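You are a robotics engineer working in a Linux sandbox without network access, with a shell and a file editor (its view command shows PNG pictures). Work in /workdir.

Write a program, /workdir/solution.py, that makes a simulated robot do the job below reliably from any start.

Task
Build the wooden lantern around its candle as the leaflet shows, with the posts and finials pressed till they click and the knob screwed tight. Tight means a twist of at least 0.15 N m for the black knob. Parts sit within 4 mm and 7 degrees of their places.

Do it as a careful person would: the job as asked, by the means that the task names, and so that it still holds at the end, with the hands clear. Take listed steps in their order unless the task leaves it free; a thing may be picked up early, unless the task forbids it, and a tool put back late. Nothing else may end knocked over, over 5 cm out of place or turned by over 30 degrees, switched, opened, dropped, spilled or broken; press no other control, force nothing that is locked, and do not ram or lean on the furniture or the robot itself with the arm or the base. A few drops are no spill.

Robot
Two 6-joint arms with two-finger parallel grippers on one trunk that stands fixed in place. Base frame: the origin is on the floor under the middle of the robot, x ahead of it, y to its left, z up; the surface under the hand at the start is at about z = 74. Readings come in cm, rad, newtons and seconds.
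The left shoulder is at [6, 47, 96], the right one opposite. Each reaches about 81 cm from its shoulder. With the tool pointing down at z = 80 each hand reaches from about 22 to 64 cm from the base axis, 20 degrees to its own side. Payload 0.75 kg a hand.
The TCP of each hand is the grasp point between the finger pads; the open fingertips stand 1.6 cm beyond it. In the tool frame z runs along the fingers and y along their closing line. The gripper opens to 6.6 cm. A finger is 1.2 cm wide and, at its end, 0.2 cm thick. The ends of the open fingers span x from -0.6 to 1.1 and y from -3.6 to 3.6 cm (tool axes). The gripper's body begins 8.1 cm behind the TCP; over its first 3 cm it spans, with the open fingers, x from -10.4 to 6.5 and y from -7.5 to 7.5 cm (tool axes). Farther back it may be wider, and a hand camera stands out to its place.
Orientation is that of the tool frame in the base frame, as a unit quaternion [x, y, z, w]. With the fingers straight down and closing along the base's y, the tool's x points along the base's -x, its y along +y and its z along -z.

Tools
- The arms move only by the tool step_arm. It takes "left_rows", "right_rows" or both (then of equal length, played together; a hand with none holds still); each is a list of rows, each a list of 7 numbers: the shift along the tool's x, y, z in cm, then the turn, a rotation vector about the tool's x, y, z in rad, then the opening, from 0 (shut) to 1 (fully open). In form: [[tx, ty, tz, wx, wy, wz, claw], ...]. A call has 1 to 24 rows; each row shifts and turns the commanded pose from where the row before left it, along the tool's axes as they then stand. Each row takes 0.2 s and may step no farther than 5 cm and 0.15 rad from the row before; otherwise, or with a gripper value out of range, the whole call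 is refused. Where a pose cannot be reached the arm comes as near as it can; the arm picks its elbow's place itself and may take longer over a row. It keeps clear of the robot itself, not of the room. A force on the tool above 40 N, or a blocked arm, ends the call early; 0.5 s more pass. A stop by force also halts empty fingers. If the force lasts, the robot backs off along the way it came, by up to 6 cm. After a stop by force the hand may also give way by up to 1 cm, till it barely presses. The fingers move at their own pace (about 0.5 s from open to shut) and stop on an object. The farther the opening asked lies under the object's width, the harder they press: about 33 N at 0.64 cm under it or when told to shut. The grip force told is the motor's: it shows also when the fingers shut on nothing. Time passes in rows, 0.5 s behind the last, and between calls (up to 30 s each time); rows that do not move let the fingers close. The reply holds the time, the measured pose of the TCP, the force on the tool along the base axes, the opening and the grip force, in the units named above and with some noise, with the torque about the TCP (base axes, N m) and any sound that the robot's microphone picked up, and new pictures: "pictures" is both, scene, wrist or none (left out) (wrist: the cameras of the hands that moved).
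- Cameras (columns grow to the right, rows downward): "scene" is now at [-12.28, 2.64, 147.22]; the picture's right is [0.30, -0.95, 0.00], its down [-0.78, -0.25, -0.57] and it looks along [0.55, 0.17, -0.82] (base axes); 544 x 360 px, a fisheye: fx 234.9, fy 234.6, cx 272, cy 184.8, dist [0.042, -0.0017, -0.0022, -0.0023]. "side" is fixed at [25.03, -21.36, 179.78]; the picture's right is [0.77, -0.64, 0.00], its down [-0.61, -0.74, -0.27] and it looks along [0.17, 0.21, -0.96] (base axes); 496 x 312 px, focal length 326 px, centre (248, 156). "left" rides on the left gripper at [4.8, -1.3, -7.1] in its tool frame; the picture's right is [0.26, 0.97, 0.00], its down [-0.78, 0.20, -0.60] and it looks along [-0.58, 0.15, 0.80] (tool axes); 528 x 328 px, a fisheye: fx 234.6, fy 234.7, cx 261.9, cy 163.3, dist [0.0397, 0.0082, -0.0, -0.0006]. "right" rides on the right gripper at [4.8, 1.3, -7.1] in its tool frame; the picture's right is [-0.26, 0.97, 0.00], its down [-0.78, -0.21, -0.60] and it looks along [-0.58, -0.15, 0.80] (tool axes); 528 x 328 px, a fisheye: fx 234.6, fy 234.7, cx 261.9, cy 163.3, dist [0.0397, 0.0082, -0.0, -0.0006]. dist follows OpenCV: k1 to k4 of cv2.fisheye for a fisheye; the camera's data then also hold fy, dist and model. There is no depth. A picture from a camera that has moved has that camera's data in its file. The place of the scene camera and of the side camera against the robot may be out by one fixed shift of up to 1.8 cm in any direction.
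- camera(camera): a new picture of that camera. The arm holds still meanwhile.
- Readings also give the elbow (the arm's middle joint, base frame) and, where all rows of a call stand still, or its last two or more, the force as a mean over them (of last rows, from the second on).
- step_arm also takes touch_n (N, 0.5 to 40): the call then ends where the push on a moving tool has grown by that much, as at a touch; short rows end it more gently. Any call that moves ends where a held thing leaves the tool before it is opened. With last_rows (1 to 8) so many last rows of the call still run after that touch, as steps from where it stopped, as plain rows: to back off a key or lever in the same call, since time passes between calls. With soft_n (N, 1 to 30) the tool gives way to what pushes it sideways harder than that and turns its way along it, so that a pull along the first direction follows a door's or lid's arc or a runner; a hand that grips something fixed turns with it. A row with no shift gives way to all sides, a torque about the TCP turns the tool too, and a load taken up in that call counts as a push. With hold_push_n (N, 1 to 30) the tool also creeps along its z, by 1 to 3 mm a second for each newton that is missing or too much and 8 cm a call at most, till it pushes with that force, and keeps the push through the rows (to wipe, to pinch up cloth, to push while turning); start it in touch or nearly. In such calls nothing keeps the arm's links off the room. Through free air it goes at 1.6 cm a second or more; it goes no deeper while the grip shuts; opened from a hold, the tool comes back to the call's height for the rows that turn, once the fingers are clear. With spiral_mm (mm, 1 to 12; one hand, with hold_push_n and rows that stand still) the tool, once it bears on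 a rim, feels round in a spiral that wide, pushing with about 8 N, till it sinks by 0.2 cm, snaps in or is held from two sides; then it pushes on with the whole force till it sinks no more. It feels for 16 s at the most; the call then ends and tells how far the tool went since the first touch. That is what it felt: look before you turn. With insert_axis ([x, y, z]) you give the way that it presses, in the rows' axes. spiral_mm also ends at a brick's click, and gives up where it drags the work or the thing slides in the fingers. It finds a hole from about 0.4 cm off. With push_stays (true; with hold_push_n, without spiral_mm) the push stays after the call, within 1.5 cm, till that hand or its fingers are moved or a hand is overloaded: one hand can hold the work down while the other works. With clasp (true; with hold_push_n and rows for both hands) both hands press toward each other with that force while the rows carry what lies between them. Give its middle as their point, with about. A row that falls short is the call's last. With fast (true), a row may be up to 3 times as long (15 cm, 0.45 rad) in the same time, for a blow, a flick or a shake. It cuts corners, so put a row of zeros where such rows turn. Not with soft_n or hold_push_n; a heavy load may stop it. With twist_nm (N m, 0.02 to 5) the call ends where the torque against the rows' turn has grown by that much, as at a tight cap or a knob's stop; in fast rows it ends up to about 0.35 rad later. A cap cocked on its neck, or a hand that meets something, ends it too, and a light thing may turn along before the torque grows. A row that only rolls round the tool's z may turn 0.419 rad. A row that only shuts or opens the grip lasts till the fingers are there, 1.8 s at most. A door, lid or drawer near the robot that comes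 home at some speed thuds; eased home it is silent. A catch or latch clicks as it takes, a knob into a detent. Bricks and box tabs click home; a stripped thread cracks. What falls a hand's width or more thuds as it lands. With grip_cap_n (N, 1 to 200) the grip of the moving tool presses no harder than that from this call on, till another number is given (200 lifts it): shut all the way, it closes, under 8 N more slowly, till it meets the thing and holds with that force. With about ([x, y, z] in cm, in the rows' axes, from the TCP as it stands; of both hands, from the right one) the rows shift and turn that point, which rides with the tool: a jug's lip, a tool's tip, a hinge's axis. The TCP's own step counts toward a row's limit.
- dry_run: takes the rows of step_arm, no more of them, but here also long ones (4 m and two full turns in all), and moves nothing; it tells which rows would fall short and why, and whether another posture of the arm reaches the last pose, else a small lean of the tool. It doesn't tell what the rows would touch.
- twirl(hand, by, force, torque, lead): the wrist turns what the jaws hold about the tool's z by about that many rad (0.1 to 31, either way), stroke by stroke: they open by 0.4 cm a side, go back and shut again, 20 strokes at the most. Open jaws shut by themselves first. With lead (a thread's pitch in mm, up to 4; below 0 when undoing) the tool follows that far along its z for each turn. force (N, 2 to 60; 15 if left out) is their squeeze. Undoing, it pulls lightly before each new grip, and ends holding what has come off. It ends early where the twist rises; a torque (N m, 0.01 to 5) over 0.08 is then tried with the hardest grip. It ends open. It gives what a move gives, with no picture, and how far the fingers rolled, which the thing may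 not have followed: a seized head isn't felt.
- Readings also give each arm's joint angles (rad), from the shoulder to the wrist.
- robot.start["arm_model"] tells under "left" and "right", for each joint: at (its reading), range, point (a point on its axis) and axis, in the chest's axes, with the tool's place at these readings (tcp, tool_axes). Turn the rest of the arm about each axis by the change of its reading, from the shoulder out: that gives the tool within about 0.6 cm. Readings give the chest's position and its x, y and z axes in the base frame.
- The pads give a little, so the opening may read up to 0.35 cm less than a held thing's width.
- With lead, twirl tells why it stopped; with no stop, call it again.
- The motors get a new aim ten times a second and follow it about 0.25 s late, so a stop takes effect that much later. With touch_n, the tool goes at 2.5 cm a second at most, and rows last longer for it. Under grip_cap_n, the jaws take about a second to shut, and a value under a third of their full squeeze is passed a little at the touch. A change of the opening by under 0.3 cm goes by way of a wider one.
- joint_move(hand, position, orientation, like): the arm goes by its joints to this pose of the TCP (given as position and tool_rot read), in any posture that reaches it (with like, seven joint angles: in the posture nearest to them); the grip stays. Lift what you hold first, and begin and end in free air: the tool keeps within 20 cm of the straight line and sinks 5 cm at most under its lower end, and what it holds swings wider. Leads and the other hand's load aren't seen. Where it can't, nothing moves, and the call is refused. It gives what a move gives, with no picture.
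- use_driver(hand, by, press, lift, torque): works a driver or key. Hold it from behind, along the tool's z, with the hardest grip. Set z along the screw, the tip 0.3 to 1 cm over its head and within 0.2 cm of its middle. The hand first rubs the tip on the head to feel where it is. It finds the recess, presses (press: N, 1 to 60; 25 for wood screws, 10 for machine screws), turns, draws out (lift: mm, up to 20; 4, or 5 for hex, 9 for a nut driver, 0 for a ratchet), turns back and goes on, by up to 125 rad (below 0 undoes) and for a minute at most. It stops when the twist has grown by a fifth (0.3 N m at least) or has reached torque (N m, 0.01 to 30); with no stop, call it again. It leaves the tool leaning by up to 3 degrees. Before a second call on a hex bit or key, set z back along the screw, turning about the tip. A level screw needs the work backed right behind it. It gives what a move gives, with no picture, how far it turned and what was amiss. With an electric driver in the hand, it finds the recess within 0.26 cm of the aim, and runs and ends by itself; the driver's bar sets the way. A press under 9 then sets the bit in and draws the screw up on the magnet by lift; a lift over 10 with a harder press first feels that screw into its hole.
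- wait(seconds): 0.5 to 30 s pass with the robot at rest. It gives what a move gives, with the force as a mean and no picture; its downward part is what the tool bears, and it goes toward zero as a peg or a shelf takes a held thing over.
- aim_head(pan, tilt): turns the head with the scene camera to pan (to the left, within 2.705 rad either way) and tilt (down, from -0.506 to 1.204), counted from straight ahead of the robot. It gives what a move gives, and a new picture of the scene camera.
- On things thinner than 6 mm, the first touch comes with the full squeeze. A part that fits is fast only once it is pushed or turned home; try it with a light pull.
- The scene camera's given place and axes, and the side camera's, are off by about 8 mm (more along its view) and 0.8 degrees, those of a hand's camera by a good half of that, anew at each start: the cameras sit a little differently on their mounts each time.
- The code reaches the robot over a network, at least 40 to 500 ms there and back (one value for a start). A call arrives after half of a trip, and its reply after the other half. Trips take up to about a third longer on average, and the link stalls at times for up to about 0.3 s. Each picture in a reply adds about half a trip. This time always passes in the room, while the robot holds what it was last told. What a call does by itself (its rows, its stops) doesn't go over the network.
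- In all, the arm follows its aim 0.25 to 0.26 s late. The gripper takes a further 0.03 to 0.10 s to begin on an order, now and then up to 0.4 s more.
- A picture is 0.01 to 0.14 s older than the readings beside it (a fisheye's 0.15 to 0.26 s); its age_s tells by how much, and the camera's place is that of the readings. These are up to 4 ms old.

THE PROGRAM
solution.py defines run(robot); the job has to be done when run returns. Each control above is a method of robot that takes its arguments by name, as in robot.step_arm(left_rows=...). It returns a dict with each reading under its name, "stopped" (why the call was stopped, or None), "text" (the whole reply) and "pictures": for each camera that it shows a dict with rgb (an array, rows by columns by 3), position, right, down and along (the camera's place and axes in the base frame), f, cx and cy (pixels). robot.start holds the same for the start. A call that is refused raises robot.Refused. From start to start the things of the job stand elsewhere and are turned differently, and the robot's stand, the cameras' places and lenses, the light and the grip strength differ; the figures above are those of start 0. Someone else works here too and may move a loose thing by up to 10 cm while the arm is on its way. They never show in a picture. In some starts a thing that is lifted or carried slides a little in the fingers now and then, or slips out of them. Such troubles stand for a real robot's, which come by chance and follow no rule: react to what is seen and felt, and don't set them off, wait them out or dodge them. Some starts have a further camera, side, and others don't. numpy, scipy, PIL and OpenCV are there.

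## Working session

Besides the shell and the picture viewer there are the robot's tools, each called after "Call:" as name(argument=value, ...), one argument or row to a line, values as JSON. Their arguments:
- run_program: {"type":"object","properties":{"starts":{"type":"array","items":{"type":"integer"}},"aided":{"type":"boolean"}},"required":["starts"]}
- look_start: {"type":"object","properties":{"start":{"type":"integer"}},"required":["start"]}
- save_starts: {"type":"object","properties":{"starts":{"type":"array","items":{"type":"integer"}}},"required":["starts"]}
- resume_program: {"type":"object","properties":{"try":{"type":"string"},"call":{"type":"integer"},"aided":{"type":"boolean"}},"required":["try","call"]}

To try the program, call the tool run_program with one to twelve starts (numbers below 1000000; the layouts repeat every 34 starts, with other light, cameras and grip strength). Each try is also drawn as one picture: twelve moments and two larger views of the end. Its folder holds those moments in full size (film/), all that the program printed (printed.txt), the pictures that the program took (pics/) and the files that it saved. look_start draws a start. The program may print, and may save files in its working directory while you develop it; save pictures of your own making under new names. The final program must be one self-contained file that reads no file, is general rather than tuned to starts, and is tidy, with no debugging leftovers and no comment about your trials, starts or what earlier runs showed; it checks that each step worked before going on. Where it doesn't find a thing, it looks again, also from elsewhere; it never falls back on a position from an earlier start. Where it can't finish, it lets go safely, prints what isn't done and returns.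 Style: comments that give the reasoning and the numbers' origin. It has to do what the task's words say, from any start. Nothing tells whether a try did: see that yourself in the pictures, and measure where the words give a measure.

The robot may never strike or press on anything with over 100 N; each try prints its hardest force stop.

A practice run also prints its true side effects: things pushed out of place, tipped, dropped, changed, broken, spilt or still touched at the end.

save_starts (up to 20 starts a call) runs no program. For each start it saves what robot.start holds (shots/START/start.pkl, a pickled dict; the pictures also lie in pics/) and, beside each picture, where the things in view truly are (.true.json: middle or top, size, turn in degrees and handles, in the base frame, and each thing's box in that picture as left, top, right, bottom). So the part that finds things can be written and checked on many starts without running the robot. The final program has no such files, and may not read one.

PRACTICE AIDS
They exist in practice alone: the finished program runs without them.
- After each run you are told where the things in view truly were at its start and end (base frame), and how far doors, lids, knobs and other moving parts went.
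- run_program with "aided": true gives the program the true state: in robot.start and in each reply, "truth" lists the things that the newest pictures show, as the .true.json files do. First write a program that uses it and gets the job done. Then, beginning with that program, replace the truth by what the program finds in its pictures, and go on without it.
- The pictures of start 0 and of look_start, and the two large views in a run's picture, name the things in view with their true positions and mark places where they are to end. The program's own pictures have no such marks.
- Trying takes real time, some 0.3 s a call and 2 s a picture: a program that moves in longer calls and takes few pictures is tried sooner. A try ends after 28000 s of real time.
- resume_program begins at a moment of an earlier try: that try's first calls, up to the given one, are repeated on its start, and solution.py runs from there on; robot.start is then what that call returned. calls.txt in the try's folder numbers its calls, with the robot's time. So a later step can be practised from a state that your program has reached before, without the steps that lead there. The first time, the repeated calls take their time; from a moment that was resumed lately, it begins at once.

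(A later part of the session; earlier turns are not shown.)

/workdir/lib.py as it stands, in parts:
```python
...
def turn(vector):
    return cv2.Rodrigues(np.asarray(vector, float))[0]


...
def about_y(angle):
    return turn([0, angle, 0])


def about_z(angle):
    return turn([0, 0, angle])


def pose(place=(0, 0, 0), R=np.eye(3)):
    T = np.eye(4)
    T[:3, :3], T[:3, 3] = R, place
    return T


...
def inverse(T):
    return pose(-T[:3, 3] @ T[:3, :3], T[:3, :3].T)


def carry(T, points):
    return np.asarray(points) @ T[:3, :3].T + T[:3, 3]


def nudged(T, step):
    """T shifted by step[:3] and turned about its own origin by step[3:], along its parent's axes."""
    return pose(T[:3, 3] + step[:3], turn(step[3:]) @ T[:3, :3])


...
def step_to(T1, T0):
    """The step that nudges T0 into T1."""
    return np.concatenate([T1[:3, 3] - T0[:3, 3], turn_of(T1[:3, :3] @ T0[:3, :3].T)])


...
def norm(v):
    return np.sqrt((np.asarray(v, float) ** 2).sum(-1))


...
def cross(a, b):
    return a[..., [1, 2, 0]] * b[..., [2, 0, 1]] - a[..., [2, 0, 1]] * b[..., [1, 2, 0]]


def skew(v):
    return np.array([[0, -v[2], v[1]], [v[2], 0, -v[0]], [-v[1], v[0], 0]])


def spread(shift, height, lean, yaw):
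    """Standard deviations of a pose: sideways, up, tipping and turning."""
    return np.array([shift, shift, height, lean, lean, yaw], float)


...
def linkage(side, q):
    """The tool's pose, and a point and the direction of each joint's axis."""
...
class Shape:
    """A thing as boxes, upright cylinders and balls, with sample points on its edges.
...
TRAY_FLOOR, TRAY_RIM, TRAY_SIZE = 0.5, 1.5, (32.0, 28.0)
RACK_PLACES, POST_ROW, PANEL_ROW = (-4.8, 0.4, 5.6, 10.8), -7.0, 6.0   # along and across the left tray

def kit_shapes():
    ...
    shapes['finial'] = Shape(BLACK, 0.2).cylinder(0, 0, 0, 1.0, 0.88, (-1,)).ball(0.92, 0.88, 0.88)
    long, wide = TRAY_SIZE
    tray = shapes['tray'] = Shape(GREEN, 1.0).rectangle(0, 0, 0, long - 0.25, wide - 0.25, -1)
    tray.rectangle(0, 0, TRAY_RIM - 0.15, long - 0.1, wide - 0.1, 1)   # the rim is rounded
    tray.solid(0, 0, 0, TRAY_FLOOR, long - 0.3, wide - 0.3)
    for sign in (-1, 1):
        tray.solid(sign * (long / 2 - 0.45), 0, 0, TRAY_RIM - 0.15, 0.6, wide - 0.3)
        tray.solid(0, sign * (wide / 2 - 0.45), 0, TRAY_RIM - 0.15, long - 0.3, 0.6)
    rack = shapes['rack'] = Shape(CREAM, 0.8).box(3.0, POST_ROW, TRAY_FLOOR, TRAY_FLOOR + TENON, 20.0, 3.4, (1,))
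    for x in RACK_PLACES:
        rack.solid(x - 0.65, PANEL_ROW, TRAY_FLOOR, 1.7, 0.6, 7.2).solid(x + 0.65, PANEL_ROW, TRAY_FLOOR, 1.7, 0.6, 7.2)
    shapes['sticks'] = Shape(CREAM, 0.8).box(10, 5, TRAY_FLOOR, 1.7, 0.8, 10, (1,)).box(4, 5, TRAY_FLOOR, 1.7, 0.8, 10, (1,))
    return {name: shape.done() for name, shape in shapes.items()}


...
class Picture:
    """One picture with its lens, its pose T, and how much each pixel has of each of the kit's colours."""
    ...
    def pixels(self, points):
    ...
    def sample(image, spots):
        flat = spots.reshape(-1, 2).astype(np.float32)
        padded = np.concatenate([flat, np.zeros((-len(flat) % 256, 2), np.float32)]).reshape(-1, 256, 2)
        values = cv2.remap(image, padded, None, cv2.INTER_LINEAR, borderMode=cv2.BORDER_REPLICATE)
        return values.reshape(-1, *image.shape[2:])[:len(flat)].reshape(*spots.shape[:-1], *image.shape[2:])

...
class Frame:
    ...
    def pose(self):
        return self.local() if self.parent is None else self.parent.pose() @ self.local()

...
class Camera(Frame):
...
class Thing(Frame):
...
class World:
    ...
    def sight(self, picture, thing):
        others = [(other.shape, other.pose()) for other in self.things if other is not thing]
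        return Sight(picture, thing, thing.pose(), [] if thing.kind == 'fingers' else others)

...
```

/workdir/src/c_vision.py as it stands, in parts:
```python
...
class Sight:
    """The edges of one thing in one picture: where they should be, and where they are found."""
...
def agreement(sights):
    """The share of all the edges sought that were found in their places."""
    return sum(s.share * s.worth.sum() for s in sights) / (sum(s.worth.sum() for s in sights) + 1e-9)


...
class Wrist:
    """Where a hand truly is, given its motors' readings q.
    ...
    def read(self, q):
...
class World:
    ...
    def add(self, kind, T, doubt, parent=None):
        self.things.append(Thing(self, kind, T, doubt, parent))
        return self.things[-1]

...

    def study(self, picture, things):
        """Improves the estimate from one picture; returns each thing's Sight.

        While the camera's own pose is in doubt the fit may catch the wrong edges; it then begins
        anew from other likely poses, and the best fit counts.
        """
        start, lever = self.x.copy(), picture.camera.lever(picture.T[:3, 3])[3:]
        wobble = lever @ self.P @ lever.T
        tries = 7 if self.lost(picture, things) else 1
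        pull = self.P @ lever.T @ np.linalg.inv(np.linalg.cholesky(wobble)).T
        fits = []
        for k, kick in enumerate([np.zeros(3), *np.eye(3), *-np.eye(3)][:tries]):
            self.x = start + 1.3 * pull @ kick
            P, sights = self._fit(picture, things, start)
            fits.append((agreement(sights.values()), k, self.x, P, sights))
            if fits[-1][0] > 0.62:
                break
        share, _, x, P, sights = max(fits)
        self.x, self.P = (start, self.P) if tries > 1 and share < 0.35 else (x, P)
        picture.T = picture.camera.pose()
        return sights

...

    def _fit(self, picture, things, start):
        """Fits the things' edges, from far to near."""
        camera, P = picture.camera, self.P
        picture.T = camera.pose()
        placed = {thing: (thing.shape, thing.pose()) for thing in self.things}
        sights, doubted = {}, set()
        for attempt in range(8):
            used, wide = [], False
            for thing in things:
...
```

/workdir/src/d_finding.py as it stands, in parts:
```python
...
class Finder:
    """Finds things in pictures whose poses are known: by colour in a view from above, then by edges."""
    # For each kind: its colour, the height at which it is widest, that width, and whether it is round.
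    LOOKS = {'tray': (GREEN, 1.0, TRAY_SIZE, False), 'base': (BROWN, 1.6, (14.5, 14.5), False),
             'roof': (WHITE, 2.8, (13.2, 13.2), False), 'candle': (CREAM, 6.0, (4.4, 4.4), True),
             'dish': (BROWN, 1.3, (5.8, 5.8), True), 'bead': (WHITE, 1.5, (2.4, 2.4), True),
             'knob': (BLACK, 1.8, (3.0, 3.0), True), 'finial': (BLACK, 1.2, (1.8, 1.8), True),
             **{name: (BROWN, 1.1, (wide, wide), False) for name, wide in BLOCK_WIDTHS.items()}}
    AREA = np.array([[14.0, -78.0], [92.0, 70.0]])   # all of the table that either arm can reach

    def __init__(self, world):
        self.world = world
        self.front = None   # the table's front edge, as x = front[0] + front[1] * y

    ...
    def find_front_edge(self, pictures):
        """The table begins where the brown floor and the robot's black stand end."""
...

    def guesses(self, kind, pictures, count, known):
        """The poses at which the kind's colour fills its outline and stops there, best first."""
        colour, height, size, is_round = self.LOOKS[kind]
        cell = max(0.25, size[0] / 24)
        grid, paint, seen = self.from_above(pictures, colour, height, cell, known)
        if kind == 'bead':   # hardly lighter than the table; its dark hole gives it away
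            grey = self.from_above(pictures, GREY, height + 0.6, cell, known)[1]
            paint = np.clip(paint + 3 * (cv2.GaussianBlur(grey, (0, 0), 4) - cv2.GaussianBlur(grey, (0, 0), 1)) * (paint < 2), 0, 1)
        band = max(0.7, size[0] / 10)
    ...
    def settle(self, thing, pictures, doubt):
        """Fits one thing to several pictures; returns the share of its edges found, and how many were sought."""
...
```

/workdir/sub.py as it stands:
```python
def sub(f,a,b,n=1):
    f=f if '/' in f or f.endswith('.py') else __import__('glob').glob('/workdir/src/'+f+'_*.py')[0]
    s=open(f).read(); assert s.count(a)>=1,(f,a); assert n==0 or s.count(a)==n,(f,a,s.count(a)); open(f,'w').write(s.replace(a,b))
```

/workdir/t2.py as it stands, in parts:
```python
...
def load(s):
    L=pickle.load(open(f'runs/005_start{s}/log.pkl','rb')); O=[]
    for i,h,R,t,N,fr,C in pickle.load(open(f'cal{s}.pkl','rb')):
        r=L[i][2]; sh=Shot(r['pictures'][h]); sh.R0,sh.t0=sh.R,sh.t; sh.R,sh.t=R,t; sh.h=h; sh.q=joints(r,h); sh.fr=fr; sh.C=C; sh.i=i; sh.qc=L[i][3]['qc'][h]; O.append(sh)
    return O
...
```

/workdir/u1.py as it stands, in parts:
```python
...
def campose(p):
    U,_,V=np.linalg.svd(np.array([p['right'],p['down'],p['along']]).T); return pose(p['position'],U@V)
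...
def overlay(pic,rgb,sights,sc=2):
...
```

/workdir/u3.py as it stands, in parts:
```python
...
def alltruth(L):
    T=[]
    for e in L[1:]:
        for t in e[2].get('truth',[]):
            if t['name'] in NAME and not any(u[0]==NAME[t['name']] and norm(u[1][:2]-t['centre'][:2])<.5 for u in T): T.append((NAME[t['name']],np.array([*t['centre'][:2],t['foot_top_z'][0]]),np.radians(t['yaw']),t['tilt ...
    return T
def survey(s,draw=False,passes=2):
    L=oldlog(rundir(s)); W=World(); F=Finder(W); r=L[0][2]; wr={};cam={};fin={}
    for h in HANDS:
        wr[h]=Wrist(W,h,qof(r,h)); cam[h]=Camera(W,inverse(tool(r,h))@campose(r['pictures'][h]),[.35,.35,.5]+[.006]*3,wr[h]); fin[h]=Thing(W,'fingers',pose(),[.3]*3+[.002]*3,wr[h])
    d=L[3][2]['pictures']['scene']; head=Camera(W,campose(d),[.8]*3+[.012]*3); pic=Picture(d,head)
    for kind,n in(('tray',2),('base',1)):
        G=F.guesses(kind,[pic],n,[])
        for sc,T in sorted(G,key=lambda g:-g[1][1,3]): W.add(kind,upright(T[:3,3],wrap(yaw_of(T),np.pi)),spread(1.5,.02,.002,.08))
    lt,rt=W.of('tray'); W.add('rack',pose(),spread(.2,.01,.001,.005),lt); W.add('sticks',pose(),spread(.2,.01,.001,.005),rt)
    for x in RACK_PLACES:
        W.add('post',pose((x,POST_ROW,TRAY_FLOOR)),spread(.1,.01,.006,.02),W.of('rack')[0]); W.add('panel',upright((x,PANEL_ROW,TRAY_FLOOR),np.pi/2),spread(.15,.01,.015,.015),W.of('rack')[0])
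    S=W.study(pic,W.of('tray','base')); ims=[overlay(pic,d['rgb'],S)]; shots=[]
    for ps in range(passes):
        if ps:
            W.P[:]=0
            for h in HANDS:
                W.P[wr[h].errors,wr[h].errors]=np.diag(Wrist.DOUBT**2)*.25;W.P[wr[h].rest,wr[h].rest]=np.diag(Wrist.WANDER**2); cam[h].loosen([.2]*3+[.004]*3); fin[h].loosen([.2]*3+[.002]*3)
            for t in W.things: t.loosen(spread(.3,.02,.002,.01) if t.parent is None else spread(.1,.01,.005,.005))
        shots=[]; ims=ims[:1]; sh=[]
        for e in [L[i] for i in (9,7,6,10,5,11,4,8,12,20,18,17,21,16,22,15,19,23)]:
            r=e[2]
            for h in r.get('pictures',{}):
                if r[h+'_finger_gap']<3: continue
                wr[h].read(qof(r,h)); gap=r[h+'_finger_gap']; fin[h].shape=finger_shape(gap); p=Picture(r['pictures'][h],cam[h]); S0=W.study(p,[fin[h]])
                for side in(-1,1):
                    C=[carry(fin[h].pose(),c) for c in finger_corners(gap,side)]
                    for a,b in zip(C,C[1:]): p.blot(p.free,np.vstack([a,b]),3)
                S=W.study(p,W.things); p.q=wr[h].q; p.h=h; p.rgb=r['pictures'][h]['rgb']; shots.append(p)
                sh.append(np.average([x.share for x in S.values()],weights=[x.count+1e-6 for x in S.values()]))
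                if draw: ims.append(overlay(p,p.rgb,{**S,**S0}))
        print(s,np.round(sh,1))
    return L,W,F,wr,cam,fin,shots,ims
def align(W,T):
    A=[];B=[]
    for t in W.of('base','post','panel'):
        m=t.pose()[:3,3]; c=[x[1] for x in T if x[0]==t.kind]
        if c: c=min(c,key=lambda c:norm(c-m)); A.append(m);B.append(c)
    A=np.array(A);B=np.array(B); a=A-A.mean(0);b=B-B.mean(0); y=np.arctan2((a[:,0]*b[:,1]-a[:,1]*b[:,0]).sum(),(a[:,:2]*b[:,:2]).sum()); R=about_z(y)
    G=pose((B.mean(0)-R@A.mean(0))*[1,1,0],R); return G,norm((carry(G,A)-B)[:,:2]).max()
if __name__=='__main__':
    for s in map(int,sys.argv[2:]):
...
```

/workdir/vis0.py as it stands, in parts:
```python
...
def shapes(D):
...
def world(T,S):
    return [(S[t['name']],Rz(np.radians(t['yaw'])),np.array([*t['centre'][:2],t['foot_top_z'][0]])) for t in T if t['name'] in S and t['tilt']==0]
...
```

```bash
cd /workdir; export OMP_NUM_THREADS=1 OPENBLAS_NUM_THREADS=1; cat > u11.py <<'E'
from u3 import *
D=pickle.load(open('v/poses0.pkl','rb'))+pickle.load(open('v/poses1.pkl','rb'))
def rigid(o,p): return np.block([[np.eye(3),skew(o-p)],[np.zeros((3,3)),np.eye(3)]])
def feats(d,q,com):
    h=d['h']; T,points,axes=linkage(h,q); m=carry(T,com)
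    masses=[0.4*points[1]+0.6*points[2],0.6*points[2]+0.4*points[3],m]
    return np.array([-cross(axes[j],sum(x-points[j] for x in masses[k:]))[2]/60 for j,k in enumerate((0,0,1,2,2,2))])
def fit(extra,com=(0,0,-10),show=False):
    chi=0; R=[]; CO=[]
    for s in range(34,46):
        for h in HANDS:
            S=[d for d in D if d['s']==s and d['h']==h and d['share']>.6]
            ex=[extra(d,feats(d,d['q'],com)) for d in S]; n=len(ex[0])
            sig=np.r_[[.02,.012,.012,.04,.04,.04],[.5,.5,.7,.005,.005],[.35,.35,.5,.006,.006,.006],[e[2] for e in ex[0]]]; x=np.zeros(len(sig))
            for it in range(3):
                H=np.diag(sig**-2); g=-x/sig**2; c=0; r=[]
                for d,e in zip(S,ex):
                    B=np.zeros((6,n))
                    for k,(j,v,_) in enumerate(e): B[j,k]=v
                    T,P,A=linkage(h,d['q']+x[:6]+B@x[17:]); foot=pose(SHOULDER[h]+x[6:9],turn([*x[9:11],0]))@pose(-SHOULDER[h]); C=foot@T@nudged(d['cam'],x[11:17]); p=C[:3,3]
                    J=np.vstack([cross(A,p-P).T,A.T]); Z=np.zeros((3,3)); J=np.hstack([J,rigid(SHOULDER[h],p)[:,:5],np.block([[T[:3,:3],Z],[Z,T[:3,:3]]]),J@B])
                    Wt=np.linalg.inv(np.linalg.inv(d['H']+1e-3*np.eye(6))+np.diag(np.repeat([.04,.0012],3)**2)); m=step_to(d['T'],C); H+=J.T@Wt@J; g+=J.T@Wt@m; c+=m@Wt@m; r.append(m)
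                x+=np.linalg.solve(H,g)
            chi+=c+((x/sig)**2).sum()+np.linalg.slogdet(H)[1]+2*np.log(sig).sum(); R+=r; CO.append(x)
            if show: print(s,h,round(c),x[17:]*1e3)
    R=np.array(R); CO=np.array(CO); return round(chi),(R.std(0)*[10,10,10,1e3,1e3,1e3]),CO[:,17:].mean(0)*1e3,CO[:,17:].std(0)*1e3
sag=lambda d,l:[(1,l[1],.012),(2,l[2],.012),(4,l[4],.012)]
if __name__=='__main__':
    print('sag',*fit(sag))
    for j in range(6):
        print('way',j,*fit(lambda d,l:sag(d,l)+[(j,np.sign(d['way'][j])*(abs(d['way'][j])>.01),.005)]))
    for com in((0,0,-10),(-1,0,-10),(-2,0,-10),(1,0,-10)):
      for j in (3,4,5):
        print('sign',com,j,*fit(lambda d,l:sag(d,l)+[(j,np.tanh(l[j]/.005),.005)],com))
    for j in range(6):
        print('scale',j,*fit(lambda d,l:sag(d,l)+[(j,d['q'][j],.01)]))
        print('sincos',j,*fit(lambda d,l:sag(d,l)+[(j,np.sin(d['q'][j]),.01),(j,np.cos(d['q'][j]),.01)]))
E
python u11.py
```

```text
sag 3550 [1.19 1.18 1.58 2.83 2.79 2.  ] [ 0.26 -8.53 -0.79] [2.1  5.6  3.41]
way 0 3627 [1.19 1.15 1.56 2.81 2.8  1.99] [ 0.09 -8.5  -0.67 -0.13] [2.17 5.5  3.38 0.55]
way 1 3637 [1.19 1.18 1.56 2.84 2.77 2.01] [ 0.25 -8.6  -0.81  0.05] [2.01 5.3  3.4  0.49]
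way 2 3651 [1.19 1.18 1.56 2.82 2.78 2.  ] [ 0.25 -8.57 -0.71  0.03] [2.05 5.64 3.36 0.36]
way 3 3560 [1.17 1.18 1.57 2.76 2.77 1.99] [ 0.38 -8.71 -0.96  0.54] [2.11 5.61 3.41 1.47]
way 4 3626 [1.19 1.18 1.57 2.8  2.73 2.  ] [ 0.25 -8.43 -0.66  0.07] [2.09 5.6  3.26 0.62]
way 5 3601 [1.19 1.17 1.57 2.84 2.78 1.89] [ 0.29 -8.53 -0.86  0.23] [2.08 5.6  3.44 1.03]
sign (0, 0, -10) 3 3549 [1.19 1.18 1.58 2.83 2.79 1.98] [ 0.32 -8.56 -0.85  0.3 ] [2.08 5.61 3.41 2.77]
sign (0, 0, -10) 4 3596 [1.19 1.18 1.56 2.82 2.75 2.  ] [ 0.38 -8.21 -0.28 -0.44] [2.15 5.36 3.23 1.08]
sign (0, 0, -10) 5 3550 [1.19 1.18 1.58 2.83 2.79 2.  ] [ 0.26 -8.53 -0.79 -0.  ] [2.1  5.6  3.41 0.  ]
sign (-1, 0, -10) 3 3600 [1.18 1.17 1.59 2.83 2.8  1.95] [ 0.24 -7.3  -0.93 -0.22] [2.17 5.2  3.58 1.19]
sign (-1, 0, -10) 4 3602 [1.19 1.18 1.59 2.81 2.77 2.  ] [ 0.25 -7.15 -0.72 -0.41] [2.1  4.88 3.54 1.  ]
sign (-1, 0, -10) 5 3562 [1.19 1.17 1.59 2.83 2.79 1.9 ] [ 0.29 -7.36 -1.07 -0.01] [2.12 5.02 3.38 2.4 ]
sign (-2, 0, -10) 3 3607 [1.18 1.17 1.6  2.83 2.8  1.95] [ 0.24 -5.74 -1.03 -0.32] [2.22 4.44 3.66 1.12]
sign (-2, 0, -10) 4 3575 [1.19 1.17 1.6  2.81 2.76 2.01] [ 0.28 -5.55 -0.86 -0.8 ] [2.12 4.43 3.59 1.94]
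sign (-2, 0, -10) 5 3581 [1.19 1.17 1.61 2.82 2.79 1.89] [ 0.32 -5.64 -1.08  0.05] [2.15 4.54 3.57 1.9 ]
sign (1, 0, -10) 3 3587 [1.19 1.17 1.56 2.81 2.8  1.96] [ 0.28 -9.12 -0.53 -0.02] [2.14 6.58 3.51 1.29]
sign (1, 0, -10) 4 3599 [1.19 1.18 1.55 2.84 2.77 2.  ] [ 0.38 -8.98  0.11 -0.22] [2.09 6.   3.4  0.99]
sign (1, 0, -10) 5 3554 [1.19 1.18 1.56 2.83 2.79 1.9 ] [ 0.25 -9.05 -0.31  0.08] [2.07 6.01 3.65 2.38]
scale 0 3598 [1.16 1.16 1.58 2.81 2.77 1.75] [ 0.53 -8.46 -0.92  0.43] [2.14 5.77 3.39 1.96]
sincos 0 3598 [1.15 1.13 1.58 2.81 2.78 1.73] [ 0.5  -8.39 -0.94  1.42  2.44] [2.15 5.74 3.38 2.43 5.13]
scale 1 3559 [1.19 1.18 1.57 2.82 2.8  2.  ] [-0.94 -8.23 -0.63  1.79] [1.97 5.54 3.43 3.11]
sincos 1 3558 [1.19 1.18 1.57 2.83 2.8  2.  ] [-1.49 -8.02 -0.66  2.61  3.26] [1.88 5.35 3.44 2.82 4.33]
scale 2 3577 [1.16 1.16 1.57 2.82 2.8  2.  ] [ 1.54 -9.59 -0.7   1.77] [2.92 6.15 3.37 3.03]
sincos 2 3570 [1.16 1.16 1.56 2.83 2.8  2.  ] [ 1.75 -9.29 -0.76  1.2  -2.24] [3.05 6.   3.3  5.29 3.32]
scale 3 3550 [1.19 1.18 1.58 2.83 2.79 2.  ] [ 0.26 -8.53 -0.79 -0.11] [2.09 5.6  3.41 0.96]
sincos 3 3549 [1.19 1.18 1.58 2.83 2.79 2.  ] [ 0.26 -8.53 -0.79 -0.11 -0.6 ] [2.09 5.6  3.41 0.96 2.44]
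scale 4 3575 [1.19 1.19 1.56 2.83 2.8  2.01] [ 0.23 -8.3  -0.45  0.52] [2.13 5.31 1.56 3.07]
sincos 4 3575 [1.19 1.19 1.56 2.83 2.78 2.01] [ 0.22 -8.25 -0.45 -0.72 -0.93] [2.14 5.25 1.45 3.46 2.85]
scale 5 3660 [1.18 1.17 1.58 2.83 2.78 1.89] [ 0.28 -8.55 -0.87 -0.07] [2.13 5.63 3.5  0.59]
sincos 5 3697 [1.17 1.17 1.57 2.83 2.78 1.78] [ 0.31 -8.62 -0.98  0.59 -0.62] [2.15 5.62 3.54 1.22 0.99]
```

```bash
cd /workdir; export OMP_NUM_THREADS=1 OPENBLAS_NUM_THREADS=1; cat > u12.py <<'E'
from u11 import *
import u11
fit(lambda d,l:sag(d,l)+[(3,np.sign(d['way'][3])*(abs(d['way'][3])>.002),.005),(5,np.tanh(l[5]/.005),.005)],(-1,0,-10),True)
for d in D:
    if d['s']==44 and d['h']=='left':
        T=linkage('left',d['q'])[0]; C=d['T']@inverse(d['cam']); e=step_to(C,T); P,A=linkage('left',d['q'])[1:]; J=np.vstack([cross(A,T[:3,3]-P).T,A.T])
        print(round(d['share'],2),d['q'],np.linalg.solve(J,e)*1e3,d['way'],np.sqrt(np.diag(np.linalg.inv(d['H'])))[3:]*1e3)
E
python u12.py
```

```text
34 left 26 [ -1.64 -11.41  -2.5   -0.04   0.41]
34 right 37 [-2.08  2.35  6.23 -0.65 -2.13]
35 left 32 [ 0.06 -4.46  1.82 -0.43 -1.76]
35 right 64 [  0.44 -17.81  -4.57   1.54   0.58]
36 left 42 [ 0.21 -1.84  0.12  0.48  0.46]
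36 right 78 [-2.52 -9.26 -4.64  1.   -1.62]
37 left 33 [-1.51 -6.71 -3.83  0.11  4.82]
37 right 78 [-1.82 -0.88 -4.05  1.31 -3.39]
38 left 49 [  1.22 -11.27  -1.17  -0.08  -2.3 ]
38 right 67 [ 3.09 -1.4  -1.58  0.95 -1.64]
39 left 43 [  0.52 -11.23  -4.36  -0.66   1.08]
39 right 54 [  2.28 -11.1   -2.31   0.83   1.03]
40 left 95 [-1.89 -7.37 -1.89  1.02  0.92]
40 right 83 [-1.59 -7.5   4.28  0.61 -0.29]
41 left 34 [  0.05 -11.42  -7.24  -0.87   1.81]
41 right 50 [ 1.91 -6.14  1.33  0.62 -2.93]
42 left 22 [-2.2   1.76 -3.94 -0.07 -1.49]
42 right 63 [ -1.92 -14.3   -2.75   0.35   4.39]
43 left 49 [ 4.07  0.14  2.8  -0.12 -0.52]
43 right 54 [  1.66 -10.36   2.83  -0.46   2.54]
44 left 50 [ 2.41 -5.66  4.86  0.98  3.53]
44 right 51 [-2.17 -9.17  1.12  0.93  3.58]
45 left 42 [  4.74 -10.8   -3.91   0.38   1.75]
45 right 49 [  0.46 -11.78   0.84   2.36  -1.64]
0.82 [-0.6   0.31  1.46  0.02  0.79  2.89] [ 22.02   8.01 -23.87 -61.3   35.65  39.03] [ 0.26  0.15 -0.16  0.   -0.1   0.  ] [1.25 1.93 0.96]
0.79 [-0.52  0.29  1.49  0.02  1.23  1.7 ] [ 24.15   3.26  -5.28 -54.97   7.53  36.65] [ 0.34 -0.04  0.07  0.    0.03  1.  ] [1.29 1.8  1.26]
0.79 [-0.86  0.34  1.42  0.02  1.2   0.69] [ 23.6   -7.71  10.33 -50.12   0.91  32.86] [-0.21  0.33 -0.43  0.   -0.1   1.59] [1.55 2.48 1.45]
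0.81 [-0.13  0.29  1.5   0.02  0.78  2.89] [ 20.52  13.3  -27.5  -61.6   31.11  38.49] [ 0.46 -0.02  0.04 -0.01 -0.01  0.  ] [1.83 2.23 1.33]
0.82 [-0.65  0.01  1.85  0.02  1.31 -0.9 ] [ 25.55  -7.     3.18 -45.75  10.01  33.36] [-0.61  0.18 -0.12  0.01 -0.23 -0.9 ] [1.88 2.65 1.45]
0.65 [ 0.12 -0.19  2.04  0.02  0.79  2.88] [ 21.14   5.47 -20.53 -54.95  29.68  35.11] [ 0.25 -0.48  0.54  0.01  0.02 -0.01] [3.08 2.95 2.12]
0.85 [-0.04 -0.17  1.97  0.01  1.54 -0.01] [ 36.55   6.24  -9.68 -47.71  13.41  46.13] [-0.16  0.2   0.09  0.   -0.09 -0.01] [3.01 3.88 2.04]
0.81 [-0.86  0.16  1.62  0.02  0.9   2.89] [ 19.48   0.61  -6.59 -56.    19.34  37.05] [-0.34 -0.13  0.13  0.   -0.33  1.19] [1.59 2.44 1.06]
0.68 [ 0.12 -0.19  2.04  0.02  0.8   2.89] [ 18.34   1.26 -17.38 -51.56  27.51  29.49] [ 0.    0.    0.   -0.    0.    0.01] [2.53 3.06 2.08]
```

```bash
cd /workdir; export OMP_NUM_THREADS=1 OPENBLAS_NUM_THREADS=1; python - <<'E'
from sub import sub
s=open('src/c_vision.py').read()
a=s.index('    def study(self'); b=s.index('    def _fit(')
s=s[:a]+'''    def study(self, picture, things, tries=2):
        """Improves the estimate from one picture; returns each thing's Sight.

        A fit that finds few edges may have caught the wrong ones. It is then repeated with more
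        doubt about the camera's pose, and from other likely turns of it; the best fit counts.
        """
        start, P, camera = self.x.copy(), self.P, picture.camera
        slack = camera.parent.rest if camera.parent else camera.unknowns
        wider = P.copy()
        wider[slack, slack] += np.diag((4 * Wrist.WANDER) ** 2)
        lever = camera.lever(picture.T[:3, 3])[3:]
        kicks = 1.3 * np.linalg.solve(np.linalg.cholesky(lever @ wider @ lever.T), lever @ wider)
        fits = []
        for k, kick in enumerate([0, 0, *kicks, *-kicks][:tries]):
            self.x, self.P = start + kick, wider if k else P
            fitted, sights = self._fit(picture, things, start)
            fits.append((agreement(sights.values()) - 0.08 * (k > 0), -k, self.x, fitted, sights))
            if fits[-1][0] > 0.68:
                break
        share, _, x, fitted, sights = max(fits)
        self.x, self.P = (start, P) if tries > 2 and share < 0.35 else (x, fitted)
        picture.T = camera.pose()
        return sights

'''+s[b:]
open('src/c_vision.py','w').write(s)
sub('u3.py','S=W.study(p,W.things)','S=W.study(p,W.things,8 if len(shots)%9<2 and not ps else 2)')
sub('u3.py','S0=W.study(p,[fin[h]])','S0=W.study(p,[fin[h]],1)')
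sub('u3.py',"W.add('rack',pose(),","W.add('rack',pose((.2,.05,0)),")
E
(python u3.py 1 34 35 36 37 38 39 & python u3.py 1 40 41 42 43 44 45; wait) 2>&1
```

```text
40 [0.8 0.9 0.8 0.8 0.8 0.9 0.8 0.9 0.8 0.8 0.9 0.8 0.7 0.8 0.7 0.9 0.8 0.7]
   max err 0.09 fin [array([0.11, 0.06, 0.09]), array([0.08, 0.02, 0.01])] rack [0.08 0.06] [ 0.07 -0.02] 5.5
41 [0.8 0.9 0.8 0.8 0.9 0.8 0.9 0.9 0.9 0.9 0.9 0.8 0.7 0.8 0.8 1.  0.8 0.8]
   max err 0.04 fin [array([ 0.03, -0.05, -0.09]), array([-0.06, -0.07,  0.08])] rack [0.08 0.08] [ 0.05 -0.11] 5.6
42 [0.9 0.9 0.9 0.8 0.9 0.9 0.9 0.9 0.8 0.8 0.8 0.8 0.9 0.9 0.9 0.8 0.9 0.9]
   max err 0.08 fin [array([ 0.03,  0.04, -0.09]), array([ 0.05,  0.06, -0.22])] rack [0.25 0.02] [0.11 0.18] 4.8
43 [0.9 0.9 0.8 0.9 0.9 0.9 0.9 0.9 0.9 0.8 1.  0.8 0.8 0.8 0.8 0.7 0.9 0.8]
   max err 0.08 fin [array([0.06, 0.02, 0.12]), array([-0.01,  0.01,  0.13])] rack [0.37 0.  ] [0.08 0.06] 5.7
44 [0.8 0.8 0.7 0.8 0.9 0.6 0.8 0.8 0.7 0.8 0.9 0.8 0.7 0.8 0.8 1.  0.8 0.7]
   max err 0.08 fin [array([ 0.02,  0.02, -0.02]), array([ 0.  ,  0.04, -0.15])] rack [0.27 0.04] [-0.04  0.08] 7.6
45 [0.9 0.9 0.9 0.8 0.9 0.8 0.9 0.9 0.8 0.8 0.9 0.8 0.9 0.9 0.7 0.9 0.9 0.7]
   max err 0.07 fin [array([ 0.04, -0.02,  0.04]), array([ 0.06,  0.05, -0.12])] rack [0.23 0.06] [ 0.02 -0.05] 5.9
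34 [0.8 0.7 0.8 0.8 0.9 0.8 0.7 0.8 0.8 0.8 0.9 0.8 0.6 0.8 0.8 1.  0.9 0.9]
   max err 0.09 fin [array([0.02, 0.02, 0.23]), array([ 0.01, -0.01, -0.09])] rack [0.27 0.09] [-0.11 -0.07] 10.5
35 [0.8 1.  0.9 0.8 0.8 0.7 0.7 0.9 0.7 0.8 0.8 0.7 0.8 0.9 0.7 0.8 0.8 0.7]
   max err 0.12 fin [array([-0.  ,  0.12, -0.17]), array([ 0.19, -0.02, -0.47])] rack [0.2  0.08] [0.08 0.01] 5.6
36 [0.8 0.9 0.8 0.9 0.9 0.7 0.9 0.8 0.8 0.9 0.8 0.8 0.6 0.8 0.7 1.  0.8 0.7]
   max err 0.08 fin [array([ 0.1 ,  0.04, -0.1 ]), array([ 0.06,  0.04, -0.12])] rack [0.11 0.09] [ 0.07 -0.22] 6.3
37 [0.8 0.7 0.9 0.8 0.8 0.8 0.8 0.7 0.8 0.8 0.9 0.8 0.8 0.8 0.7 0.6 0.8 0.8]
   max err 0.14 fin [array([0.1 , 0.03, 0.14]), array([ 0.06,  0.12, -0.12])] rack [0.45 0.17] [ 0.05 -0.08] 6.2
38 [0.8 0.7 0.8 0.7 0.7 0.7 0.9 0.8 0.7 0.8 0.9 0.7 0.7 0.6 0.7 0.5 0.8 0.7]
   max err 0.1 fin [array([ 0.05, -0.07,  0.03]), array([-0.06,  0.05, -0.18])] rack [0.1  0.01] [0. 0.] 7.9
39 [0.8 0.8 0.7 0.8 0.9 0.8 0.8 0.8 0.8 0.8 0.8 0.8 0.7 0.8 0.7 1.  0.8 0.7]
   max err 0.08 fin [array([0.08, 0.02, 0.03]), array([ 0.03,  0.07, -0.22])] rack [0.27 0.03] [0.02 0.01] 5.8
```

```bash
cd /workdir; export OMP_NUM_THREADS=1 OPENBLAS_NUM_THREADS=1; python - <<'E'
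from sub import sub
sub('b',"    shapes['sticks'] =","    shapes['leaflet'] = Shape(CREAM, 1.5).box(0, 0, 0, 32.5, 0.3, 41.0)\n    shapes['sticks'] =")
sub('b',"RACK_PLACES, POST_ROW, PANEL_ROW = (-4.8, 0.4, 5.6, 10.8), -7.0, 6.0","LEAFLET_LEAN = 0.41\nRACK_PLACES, POST_ROW, PANEL_ROW = (-4.6, 0.6, 5.8, 11.0), -6.95, 6.05")
sub('b',"box(3.0, POST_ROW","box(3.2, POST_ROW")
sub('u3.py',"pose((.2,.05,0))","pose()")
sub('u3.py',"[.3]*3+[.002]*3","[.08]*3+[.002]*3")
sub('d',"    def guesses(self",'''    def find_leaflet(self, picture):
        """The leaflet is the one leaning sheet that is full of print and has plain wall around it."""
        light = picture.tones[..., 0].astype(np.float32)
        printed = cv2.morphologyEx(light, cv2.MORPH_BLACKHAT, np.ones((7, 7))) > 0.15 * cv2.dilate(light, np.ones((7, 7)))
        printed = cv2.blur(cv2.morphologyEx(printed.astype(np.float32), cv2.MORPH_CLOSE, np.ones((9, 9))), (3, 3))
        wide, high = SHAPES['leaflet'].half[1], SHAPES['leaflet'].height
        sheet = [(0, y, z) for y in np.linspace(2 - wide, wide - 2, 10) for z in np.linspace(2, high - 2, 8)]
        around = [(0, y, z) for y in (-wide - 1, wide + 1) for z in np.linspace(8, high, 10)]
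        around += [(0, y, high + 1) for y in np.linspace(-wide, wide, 12)]
        places = np.mgrid[52:84:0.7, -25:25:0.7, TABLE:TABLE + 1].reshape(3, -1).T
        options = []
        for yaw in np.arange(-0.3, 0.31, 0.05):
            R = about_z(yaw) @ about_y(LEAFLET_LEAN)
            inside, outside = (picture.sample(printed, picture.pixels(places[:, None] + np.array(points) @ R.T)).mean(1)
                               for points in (sheet, around))
            options.append(((inside - outside).max(), pose(places[(inside - outside).argmax()], R)))
        return self.world.add('leaflet', max(options, key=lambda option: option[0])[1], spread(1.0, 0.01, 0.01, 0.04))

    def guesses(self''')
open('src/d_finding.py','a').write('''
    def find(self, kinds, pictures):
        """Adds to the world those of the kinds that show in the pictures, the clearest first."""
        kinds, found = list(kinds), []
        for group in (('roof', 'candle'), tuple(self.LOOKS), tuple(self.LOOKS)):   # tall things hide small ones
            options, known = [], [thing for thing in self.world.things if thing.kind != 'tray']
            for kind in sorted(set(kinds) & set(group)):
                self.probe.kind, self.probe.shape = kind, SHAPES[kind]
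                for score, T in self.guesses(kind, pictures, kinds.count(kind) + 3, known):
                    self.probe.put(T, self.doubt(kind, 0.6))
                    share, worth = self.settle(self.probe, pictures, self.doubt(kind, 0.6))
                    options.append((share * worth / (worth + 4) + 0.3 * score, kind, self.probe.pose()))
            for merit, kind, T in sorted(options, key=lambda option: -option[0]):
                taken = any(norm(T[:2, 3] - thing.pose()[:2, 3]) < 0.8 * max(thing.shape.half[0], SHAPES[kind].half[0])
                            for thing in found if thing.kind != 'roof')
                if merit > 0.6 and kind in kinds and not taken:
                    found.append(self.world.add(kind, T, self.doubt(kind, 0.25)))
                    kinds.remove(kind)
        return found

    @staticmethod
    def doubt(kind, shift):
        """Loose parts stand flat, but the roof may lie askew on a rim or on other parts."""
        return spread(shift, shift, shift / 5, shift / 4) if kind == 'roof' else spread(shift, 0.02, 0.003, shift / 3)
''')
sub('d',"        self.front = None ","        self.probe = Thing(world, None, pose(), np.zeros(6))   # stands in for a guess while it is tested\n        self.front = None ")
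E
cat > u13.py <<'E'
from u3 import *
KINDS=['roof','candle','dish',*BLOCK_WIDTHS,'bead','knob']+['finial']*4
def cached(s):
    f=f'v/sv{s}.pkl'
    if not os.path.exists(f):
        L,W,F,wr,cam,fin,shots,ims=survey(s,False,1); T=alltruth(L); G,e=align(W,T); d=L[3][2]['pictures']['scene']
        head=Camera(W,campose(d),[.8]*3+[.012]*3); hp=Picture(d,head); W.study(hp,W.things); hp.rgb=d['rgb']
        pickle.dump((W,shots,hp,T,G),open(f,'wb'))
    W,shots,hp,T,G=pickle.load(open(f,'rb'))
    for t in W.things: t.shape=SHAPES[t.kind]
    return W,shots,hp,T,G
if __name__=='__main__':
  ims=[]
  for s in map(int,sys.argv[1:]):
    W,shots,hp,T,G=cached(s); F=Finder(W); t0=time.time()
    lf=F.find_leaflet(hp); a=lf.pose()[:2,3].copy(); t1=time.time(); F.find_front_edge(shots+[hp]); t2=time.time()
    LOG=[]; old=F.settle
    def st(t,p,d):
        r=old(t,p,d); LOG.append((t.kind,carry(G,t.pose()[:3,3]),r)); return r
    F.settle=st
    found=F.find(KINDS,shots+[hp]); t3=time.time()
    tr=W.of('tray')
    print(s,'leaflet',a-(tr[0].pose()[:2,3]+tr[1].pose()[:2,3])/2,'front',np.round(F.front,2),round(F.front[0]+F.front[1]*tr[0].pose()[1,3]-tr[0].pose()[0,3],1),'t %.1f %.1f %.1f'%(t1-t0,t2-t1,t3-t2))
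    out=[]
    for k,c,yaw,tilt in T:
        if k not in KINDS: continue
        m=[t for t in found if t.kind==k and norm((carry(G,t.pose()[:3,3])-c)[:2])<1.5]
        if m: out.append('%s %.2f'%(k[:3],norm((carry(G,m[0].pose()[:3,3])-c)[:2]))); found.remove(m[0])
        else: out.append('MISS %s %s %s'%(k,c[:2],[(x[0],round(x[2][0],2),round(x[2][1])) for x in LOG if norm((x[1]-c)[:2])<1.5][:3]))
    print('   ',' | '.join(out)); 
    for t in found: print('    EXTRA',t.kind,carry(G,t.pose()[:3,3]),[(round(x[2][0],2),round(x[2][1])) for x in LOG if norm(x[1]-carry(G,t.pose()[:3,3]))<.01][:1])
    S={t:W.sight(hp,t) for t in W.things}; ims.append(overlay(hp,hp.rgb,S)[120:540,200:920])
  sheet(ims,3,f'v/a{sys.argv[1]}.png',.9)
E
(python u13.py 34 35 36 37 38 39 > v/o1 & python u13.py 40 41 42 43 44 45 >v/o2; wait; cat v/o1 v/o2) 2>&1 | grep -v '^.. \['
```

```text
34 leaflet [26.47  4.24] front [21.75  0.  ] -24.0 t 0.8 0.1 26.1
    dis 0.12 | can 0.19 | roo 0.19 | lar 0.11 | med 0.09 | sma 0.15 | bea 0.42
    EXTRA finial [ 37.99 -41.32  74.51] [(np.float64(0.67), 89)]
    EXTRA finial [ 37.35 -14.23  74.01] [(np.float64(0.63), 102)]
    EXTRA knob [36.44  4.12 74.01] [(np.float64(0.62), 144)]
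    EXTRA finial [ 25.56 -33.97  74.02] [(np.float64(0.63), 88)]
    EXTRA finial [ 31.87 -39.53  74.52] [(np.float64(0.6), 97)]
35 leaflet [26.37  5.47] front [32.25  0.  ] -23.8 t 0.9 0.1 28.5
    dis 0.44 | can 0.38 | roo 0.59 | lar 0.46 | med 0.45 | sma 0.35 | MISS bead [52.6 26.8] []
    EXTRA knob [55.17 34.51 74.51] [(np.float64(0.92), 79)]
    EXTRA finial [34.64 13.11 74.01] [(np.float64(0.76), 103)]
    EXTRA finial [48.77  1.15 74.02] [(np.float64(0.69), 115)]
    EXTRA finial [ 51.22 -36.9   74.01] [(np.float64(0.57), 64)]
    EXTRA finial [ 63.63 -27.85  74.51] [(np.float64(0.45), 82)]
    EXTRA bead [78.46 27.72 74.01] [(np.float64(0.68), 84)]
36 leaflet [26.4   8.66] front [27.49  0.01] -23.6 t 0.5 0.1 18.5
    dis 0.09 | can 0.05 | roo 0.04 | lar 0.07 | med 0.04 | sma 0.20 | bea 0.31
    EXTRA finial [ 43.48 -39.95  74.5 ] [(np.float64(0.79), 58)]
    EXTRA knob [ 36.38 -10.75  73.99] [(np.float64(0.73), 148)]
    EXTRA finial [33.85  7.86 73.99] [(np.float64(0.75), 98)]
    EXTRA finial [ 71.43 -23.58  74.  ] [(np.float64(0.7), 89)]
    EXTRA finial [ 29.07 -31.6   74.01] [(np.float64(0.56), 116)]
37 leaflet [27.43 -3.14] front [25.95  0.01] -21.8 t 0.6 0.1 29.1
    dis 0.12 | can 0.07 | roo 0.14 | MISS medium block [ 37.2 -39.2] [] | sma 0.27 | bea 0.54 | kno 0.82 | fin 0.07 | MISS large block [ 40.  -47.5] [('dish', np.float64(0.36), 66), ('large block', np.float64(0.78), 51), ('medium block', np.float64(0.81), 49)]
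    EXTRA medium block [ 40.52 -48.31  74.  ] [(np.float64(0.81), 49)]
    EXTRA finial [ 62.48 -36.03  74.52] [(np.float64(0.57), 110)]
    EXTRA finial [ 36.1  -22.87  74.52] [(np.float64(0.42), 108)]
38 leaflet [25.89  7.61] front [31.25  0.  ] -21.8 t 0.7 0.1 28.2
    dis 0.12 | can 1.26 | roo 0.30 | lar 0.21 | med 0.06 | sma 0.18 | MISS bead [40.2 28.3] []
    EXTRA finial [ 35.96 -21.46  74.  ] [(np.float64(0.65), 88)]
    EXTRA finial [ 41.18 -40.71  74.5 ] [(np.float64(0.59), 90)]
    EXTRA knob [39.84  7.67 74.48] [(np.float64(0.62), 146)]
    EXTRA finial [ 60.37 -61.7   74.  ] [(np.float64(0.54), 41)]
    EXTRA finial [ 46.74 -32.97  74.5 ] [(np.float64(0.47), 54)]
39 leaflet [28.39 -4.68] front [22.99  0.01] -20.2 t 0.8 0.1 28.9
    dis 0.13 | can 0.10 | roo 0.13 | lar 0.28 | med 0.08 | sma 0.21 | MISS bead [31.5 42.7] []
    EXTRA knob [28.73 29.52 74.49] [(np.float64(0.81), 130)]
    EXTRA finial [ 32.29 -11.54  74.01] [(np.float64(0.75), 95)]
    EXTRA finial [ 36.7  -11.57  74.01] [(np.float64(0.69), 116)]
    EXTRA finial [ 65.52 -41.4   74.01] [(np.float64(0.67), 89)]
    EXTRA finial [ 32.49 -22.76  74.51] [(np.float64(0.65), 92)]
40 leaflet [27.51 -4.2 ] front [27.75  0.  ] -22.6 t 0.8 0.1 25.4
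    dis 0.11 | can 0.04 | roo 0.11 | lar 0.08 | med 0.15 | sma 0.10 | bea 0.27
    EXTRA finial [ 59.98 -41.16  74.5 ] [(np.float64(0.75), 72)]
    EXTRA finial [ 37.77 -46.76  74.5 ] [(np.float64(0.75), 85)]
    EXTRA knob [36.11 20.97 74.49] [(np.float64(0.72), 115)]
    EXTRA finial [ 28.95 -21.06  74.01] [(np.float64(0.7), 69)]
    EXTRA finial [ 31.07 -37.43  74.01] [(np.float64(0.63), 102)]
41 leaflet [23.14  4.6 ] front [27.75  0.  ] -24.2 t 0.8 0.1 28.2
    dis 0.16 | can 0.22 | roo 0.16 | lar 0.11 | med 0.25 | sma 0.16 | bea 0.38
    EXTRA knob [ 34.24 -12.51  74.01] [(np.float64(0.83), 134)]
    EXTRA finial [ 29.51 -48.36  74.01] [(np.float64(0.8), 64)]
    EXTRA finial [40.39 -0.45 74.02] [(np.float64(0.79), 136)]
    EXTRA finial [ 29.15 -19.84  74.02] [(np.float64(0.76), 88)]
    EXTRA finial [ 69.03 -40.24  74.01] [(np.float64(0.68), 67)]
42 leaflet [28.01  1.72] front [22.48  0.01] -20.7 t 0.8 0.1 25.8
    dis 0.38 | can 0.25 | roo 0.33 | lar 0.39 | MISS medium block [ 36.7 -29.4] [('dish', np.float64(0.27), 153), ('large block', np.float64(0.45), 127), ('medium block', np.float64(0.47), 119)] | sma 0.41 | MISS bead [42.3 33.8] []
    EXTRA knob [35.02  2.37 74.02] [(np.float64(0.76), 158)]
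    EXTRA finial [37.7  12.47 74.01] [(np.float64(0.77), 103)]
    EXTRA finial [31.76 13.11 74.01] [(np.float64(0.77), 95)]
    EXTRA finial [51.77 -7.69 74.02] [(np.float64(0.66), 102)]
    EXTRA finial [53.85 -3.41 74.02] [(np.float64(0.63), 85)]
43 leaflet [24.02  6.96] front [32.25  0.  ] -23.9 t 0.7 0.1 26.1
    dis 0.42 | can 0.04 | roo 0.67 | lar 0.16 | med 0.13 | sma 0.09 | MISS bead [45.9 50.5] []
    EXTRA knob [34.82 34.22 73.99] [(np.float64(0.93), 139)]
    EXTRA finial [49.03 18.57 74.  ] [(np.float64(0.85), 85)]
    EXTRA finial [36.21  0.98 74.  ] [(np.float64(0.8), 87)]
    EXTRA finial [ 44.66 -42.85  74.  ] [(np.float64(0.71), 85)]
    EXTRA finial [ 35.86 -15.11  74.  ] [(np.float64(0.7), 103)]
44 leaflet [ 21.72 -13.67] front [27.25  0.  ] -22.7 t 0.7 0.1 24.8
    dis 0.18 | can 0.25 | roo 0.25 | lar 0.23 | med 0.19 | sma 0.23 | MISS bead [54.3 11.7] []
    EXTRA finial [ 50.47 -54.76  74.  ] [(np.float64(0.83), 54)]
    EXTRA finial [35.35 -7.85 74.01] [(np.float64(0.76), 110)]
    EXTRA knob [40.8  16.15 74.52] [(np.float64(0.74), 96)]
    EXTRA finial [ 62.97 -42.08  74.51] [(np.float64(0.7), 86)]
    EXTRA finial [ 46.38 -36.66  74.51] [(np.float64(0.61), 70)]
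45 leaflet [28.91  3.47] front [22.08  0.01] -22.4 t 0.9 0.2 31.6
    dis 0.21 | can 0.18 | roo 0.47 | lar 0.06 | med 0.10 | sma 0.11 | MISS bead [51.9 43.6] []
    EXTRA knob [57.47  3.59 74.  ] [(np.float64(0.88), 80)]
    EXTRA finial [ 41.04 -47.22  74.  ] [(np.float64(0.82), 79)]
    EXTRA finial [29.31  4.96 74.01] [(np.float64(0.77), 86)]
    EXTRA finial [30.68 -7.91 74.01] [(np.float64(0.77), 94)]
    EXTRA finial [ 24.54 -15.42  74.01] [(np.float64(0.65), 57)]
```

```bash
cd /workdir; export OMP_NUM_THREADS=1 OPENBLAS_NUM_THREADS=1; cat > u14.py <<'E'
from u13 import *
def crop(p,X,half=3.,n=150,img=None):
    u=p.pixels(X); k=n/(2*half*p.focus[0]/norm(X-p.T[:3,3])); M=np.array([[k,0,n/2-k*u[0]],[0,k,n/2-k*u[1]]])
    return cv2.warpAffine(p.rgb if img is None else img,M,(n,n),flags=cv2.INTER_CUBIC),M
if __name__=='__main__':
  ims=[]
  for s in range(34,46):
    W,shots,hp,T,G=cached(s); c=[x[1] for x in T if x[0]=='bead']
    if not c: continue
    X=carry(inverse(G),c[0]+[0,0,1]); P=sorted([p for p in shots if p.has(p.free,p.pixels(X+np.array([[0,0,0],[2,0,0],[-2,0,0],[0,2,0],[0,-2,0]]))).all()],key=lambda p:norm(X-p.T[:3,3]))
    row=[]
    for p in (P[:2]+[hp]*3)[:3]:
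        row+=[crop(p,X)[0],crop(p,X,img=np.dstack([p.paint[WHITE],p.paint[GREY],p.paint[BLACK]]))[0]]
    ims+=row
  sheet(ims,12,'v/a.png',1)
E
python u14.py
```

```text
(no output)
```

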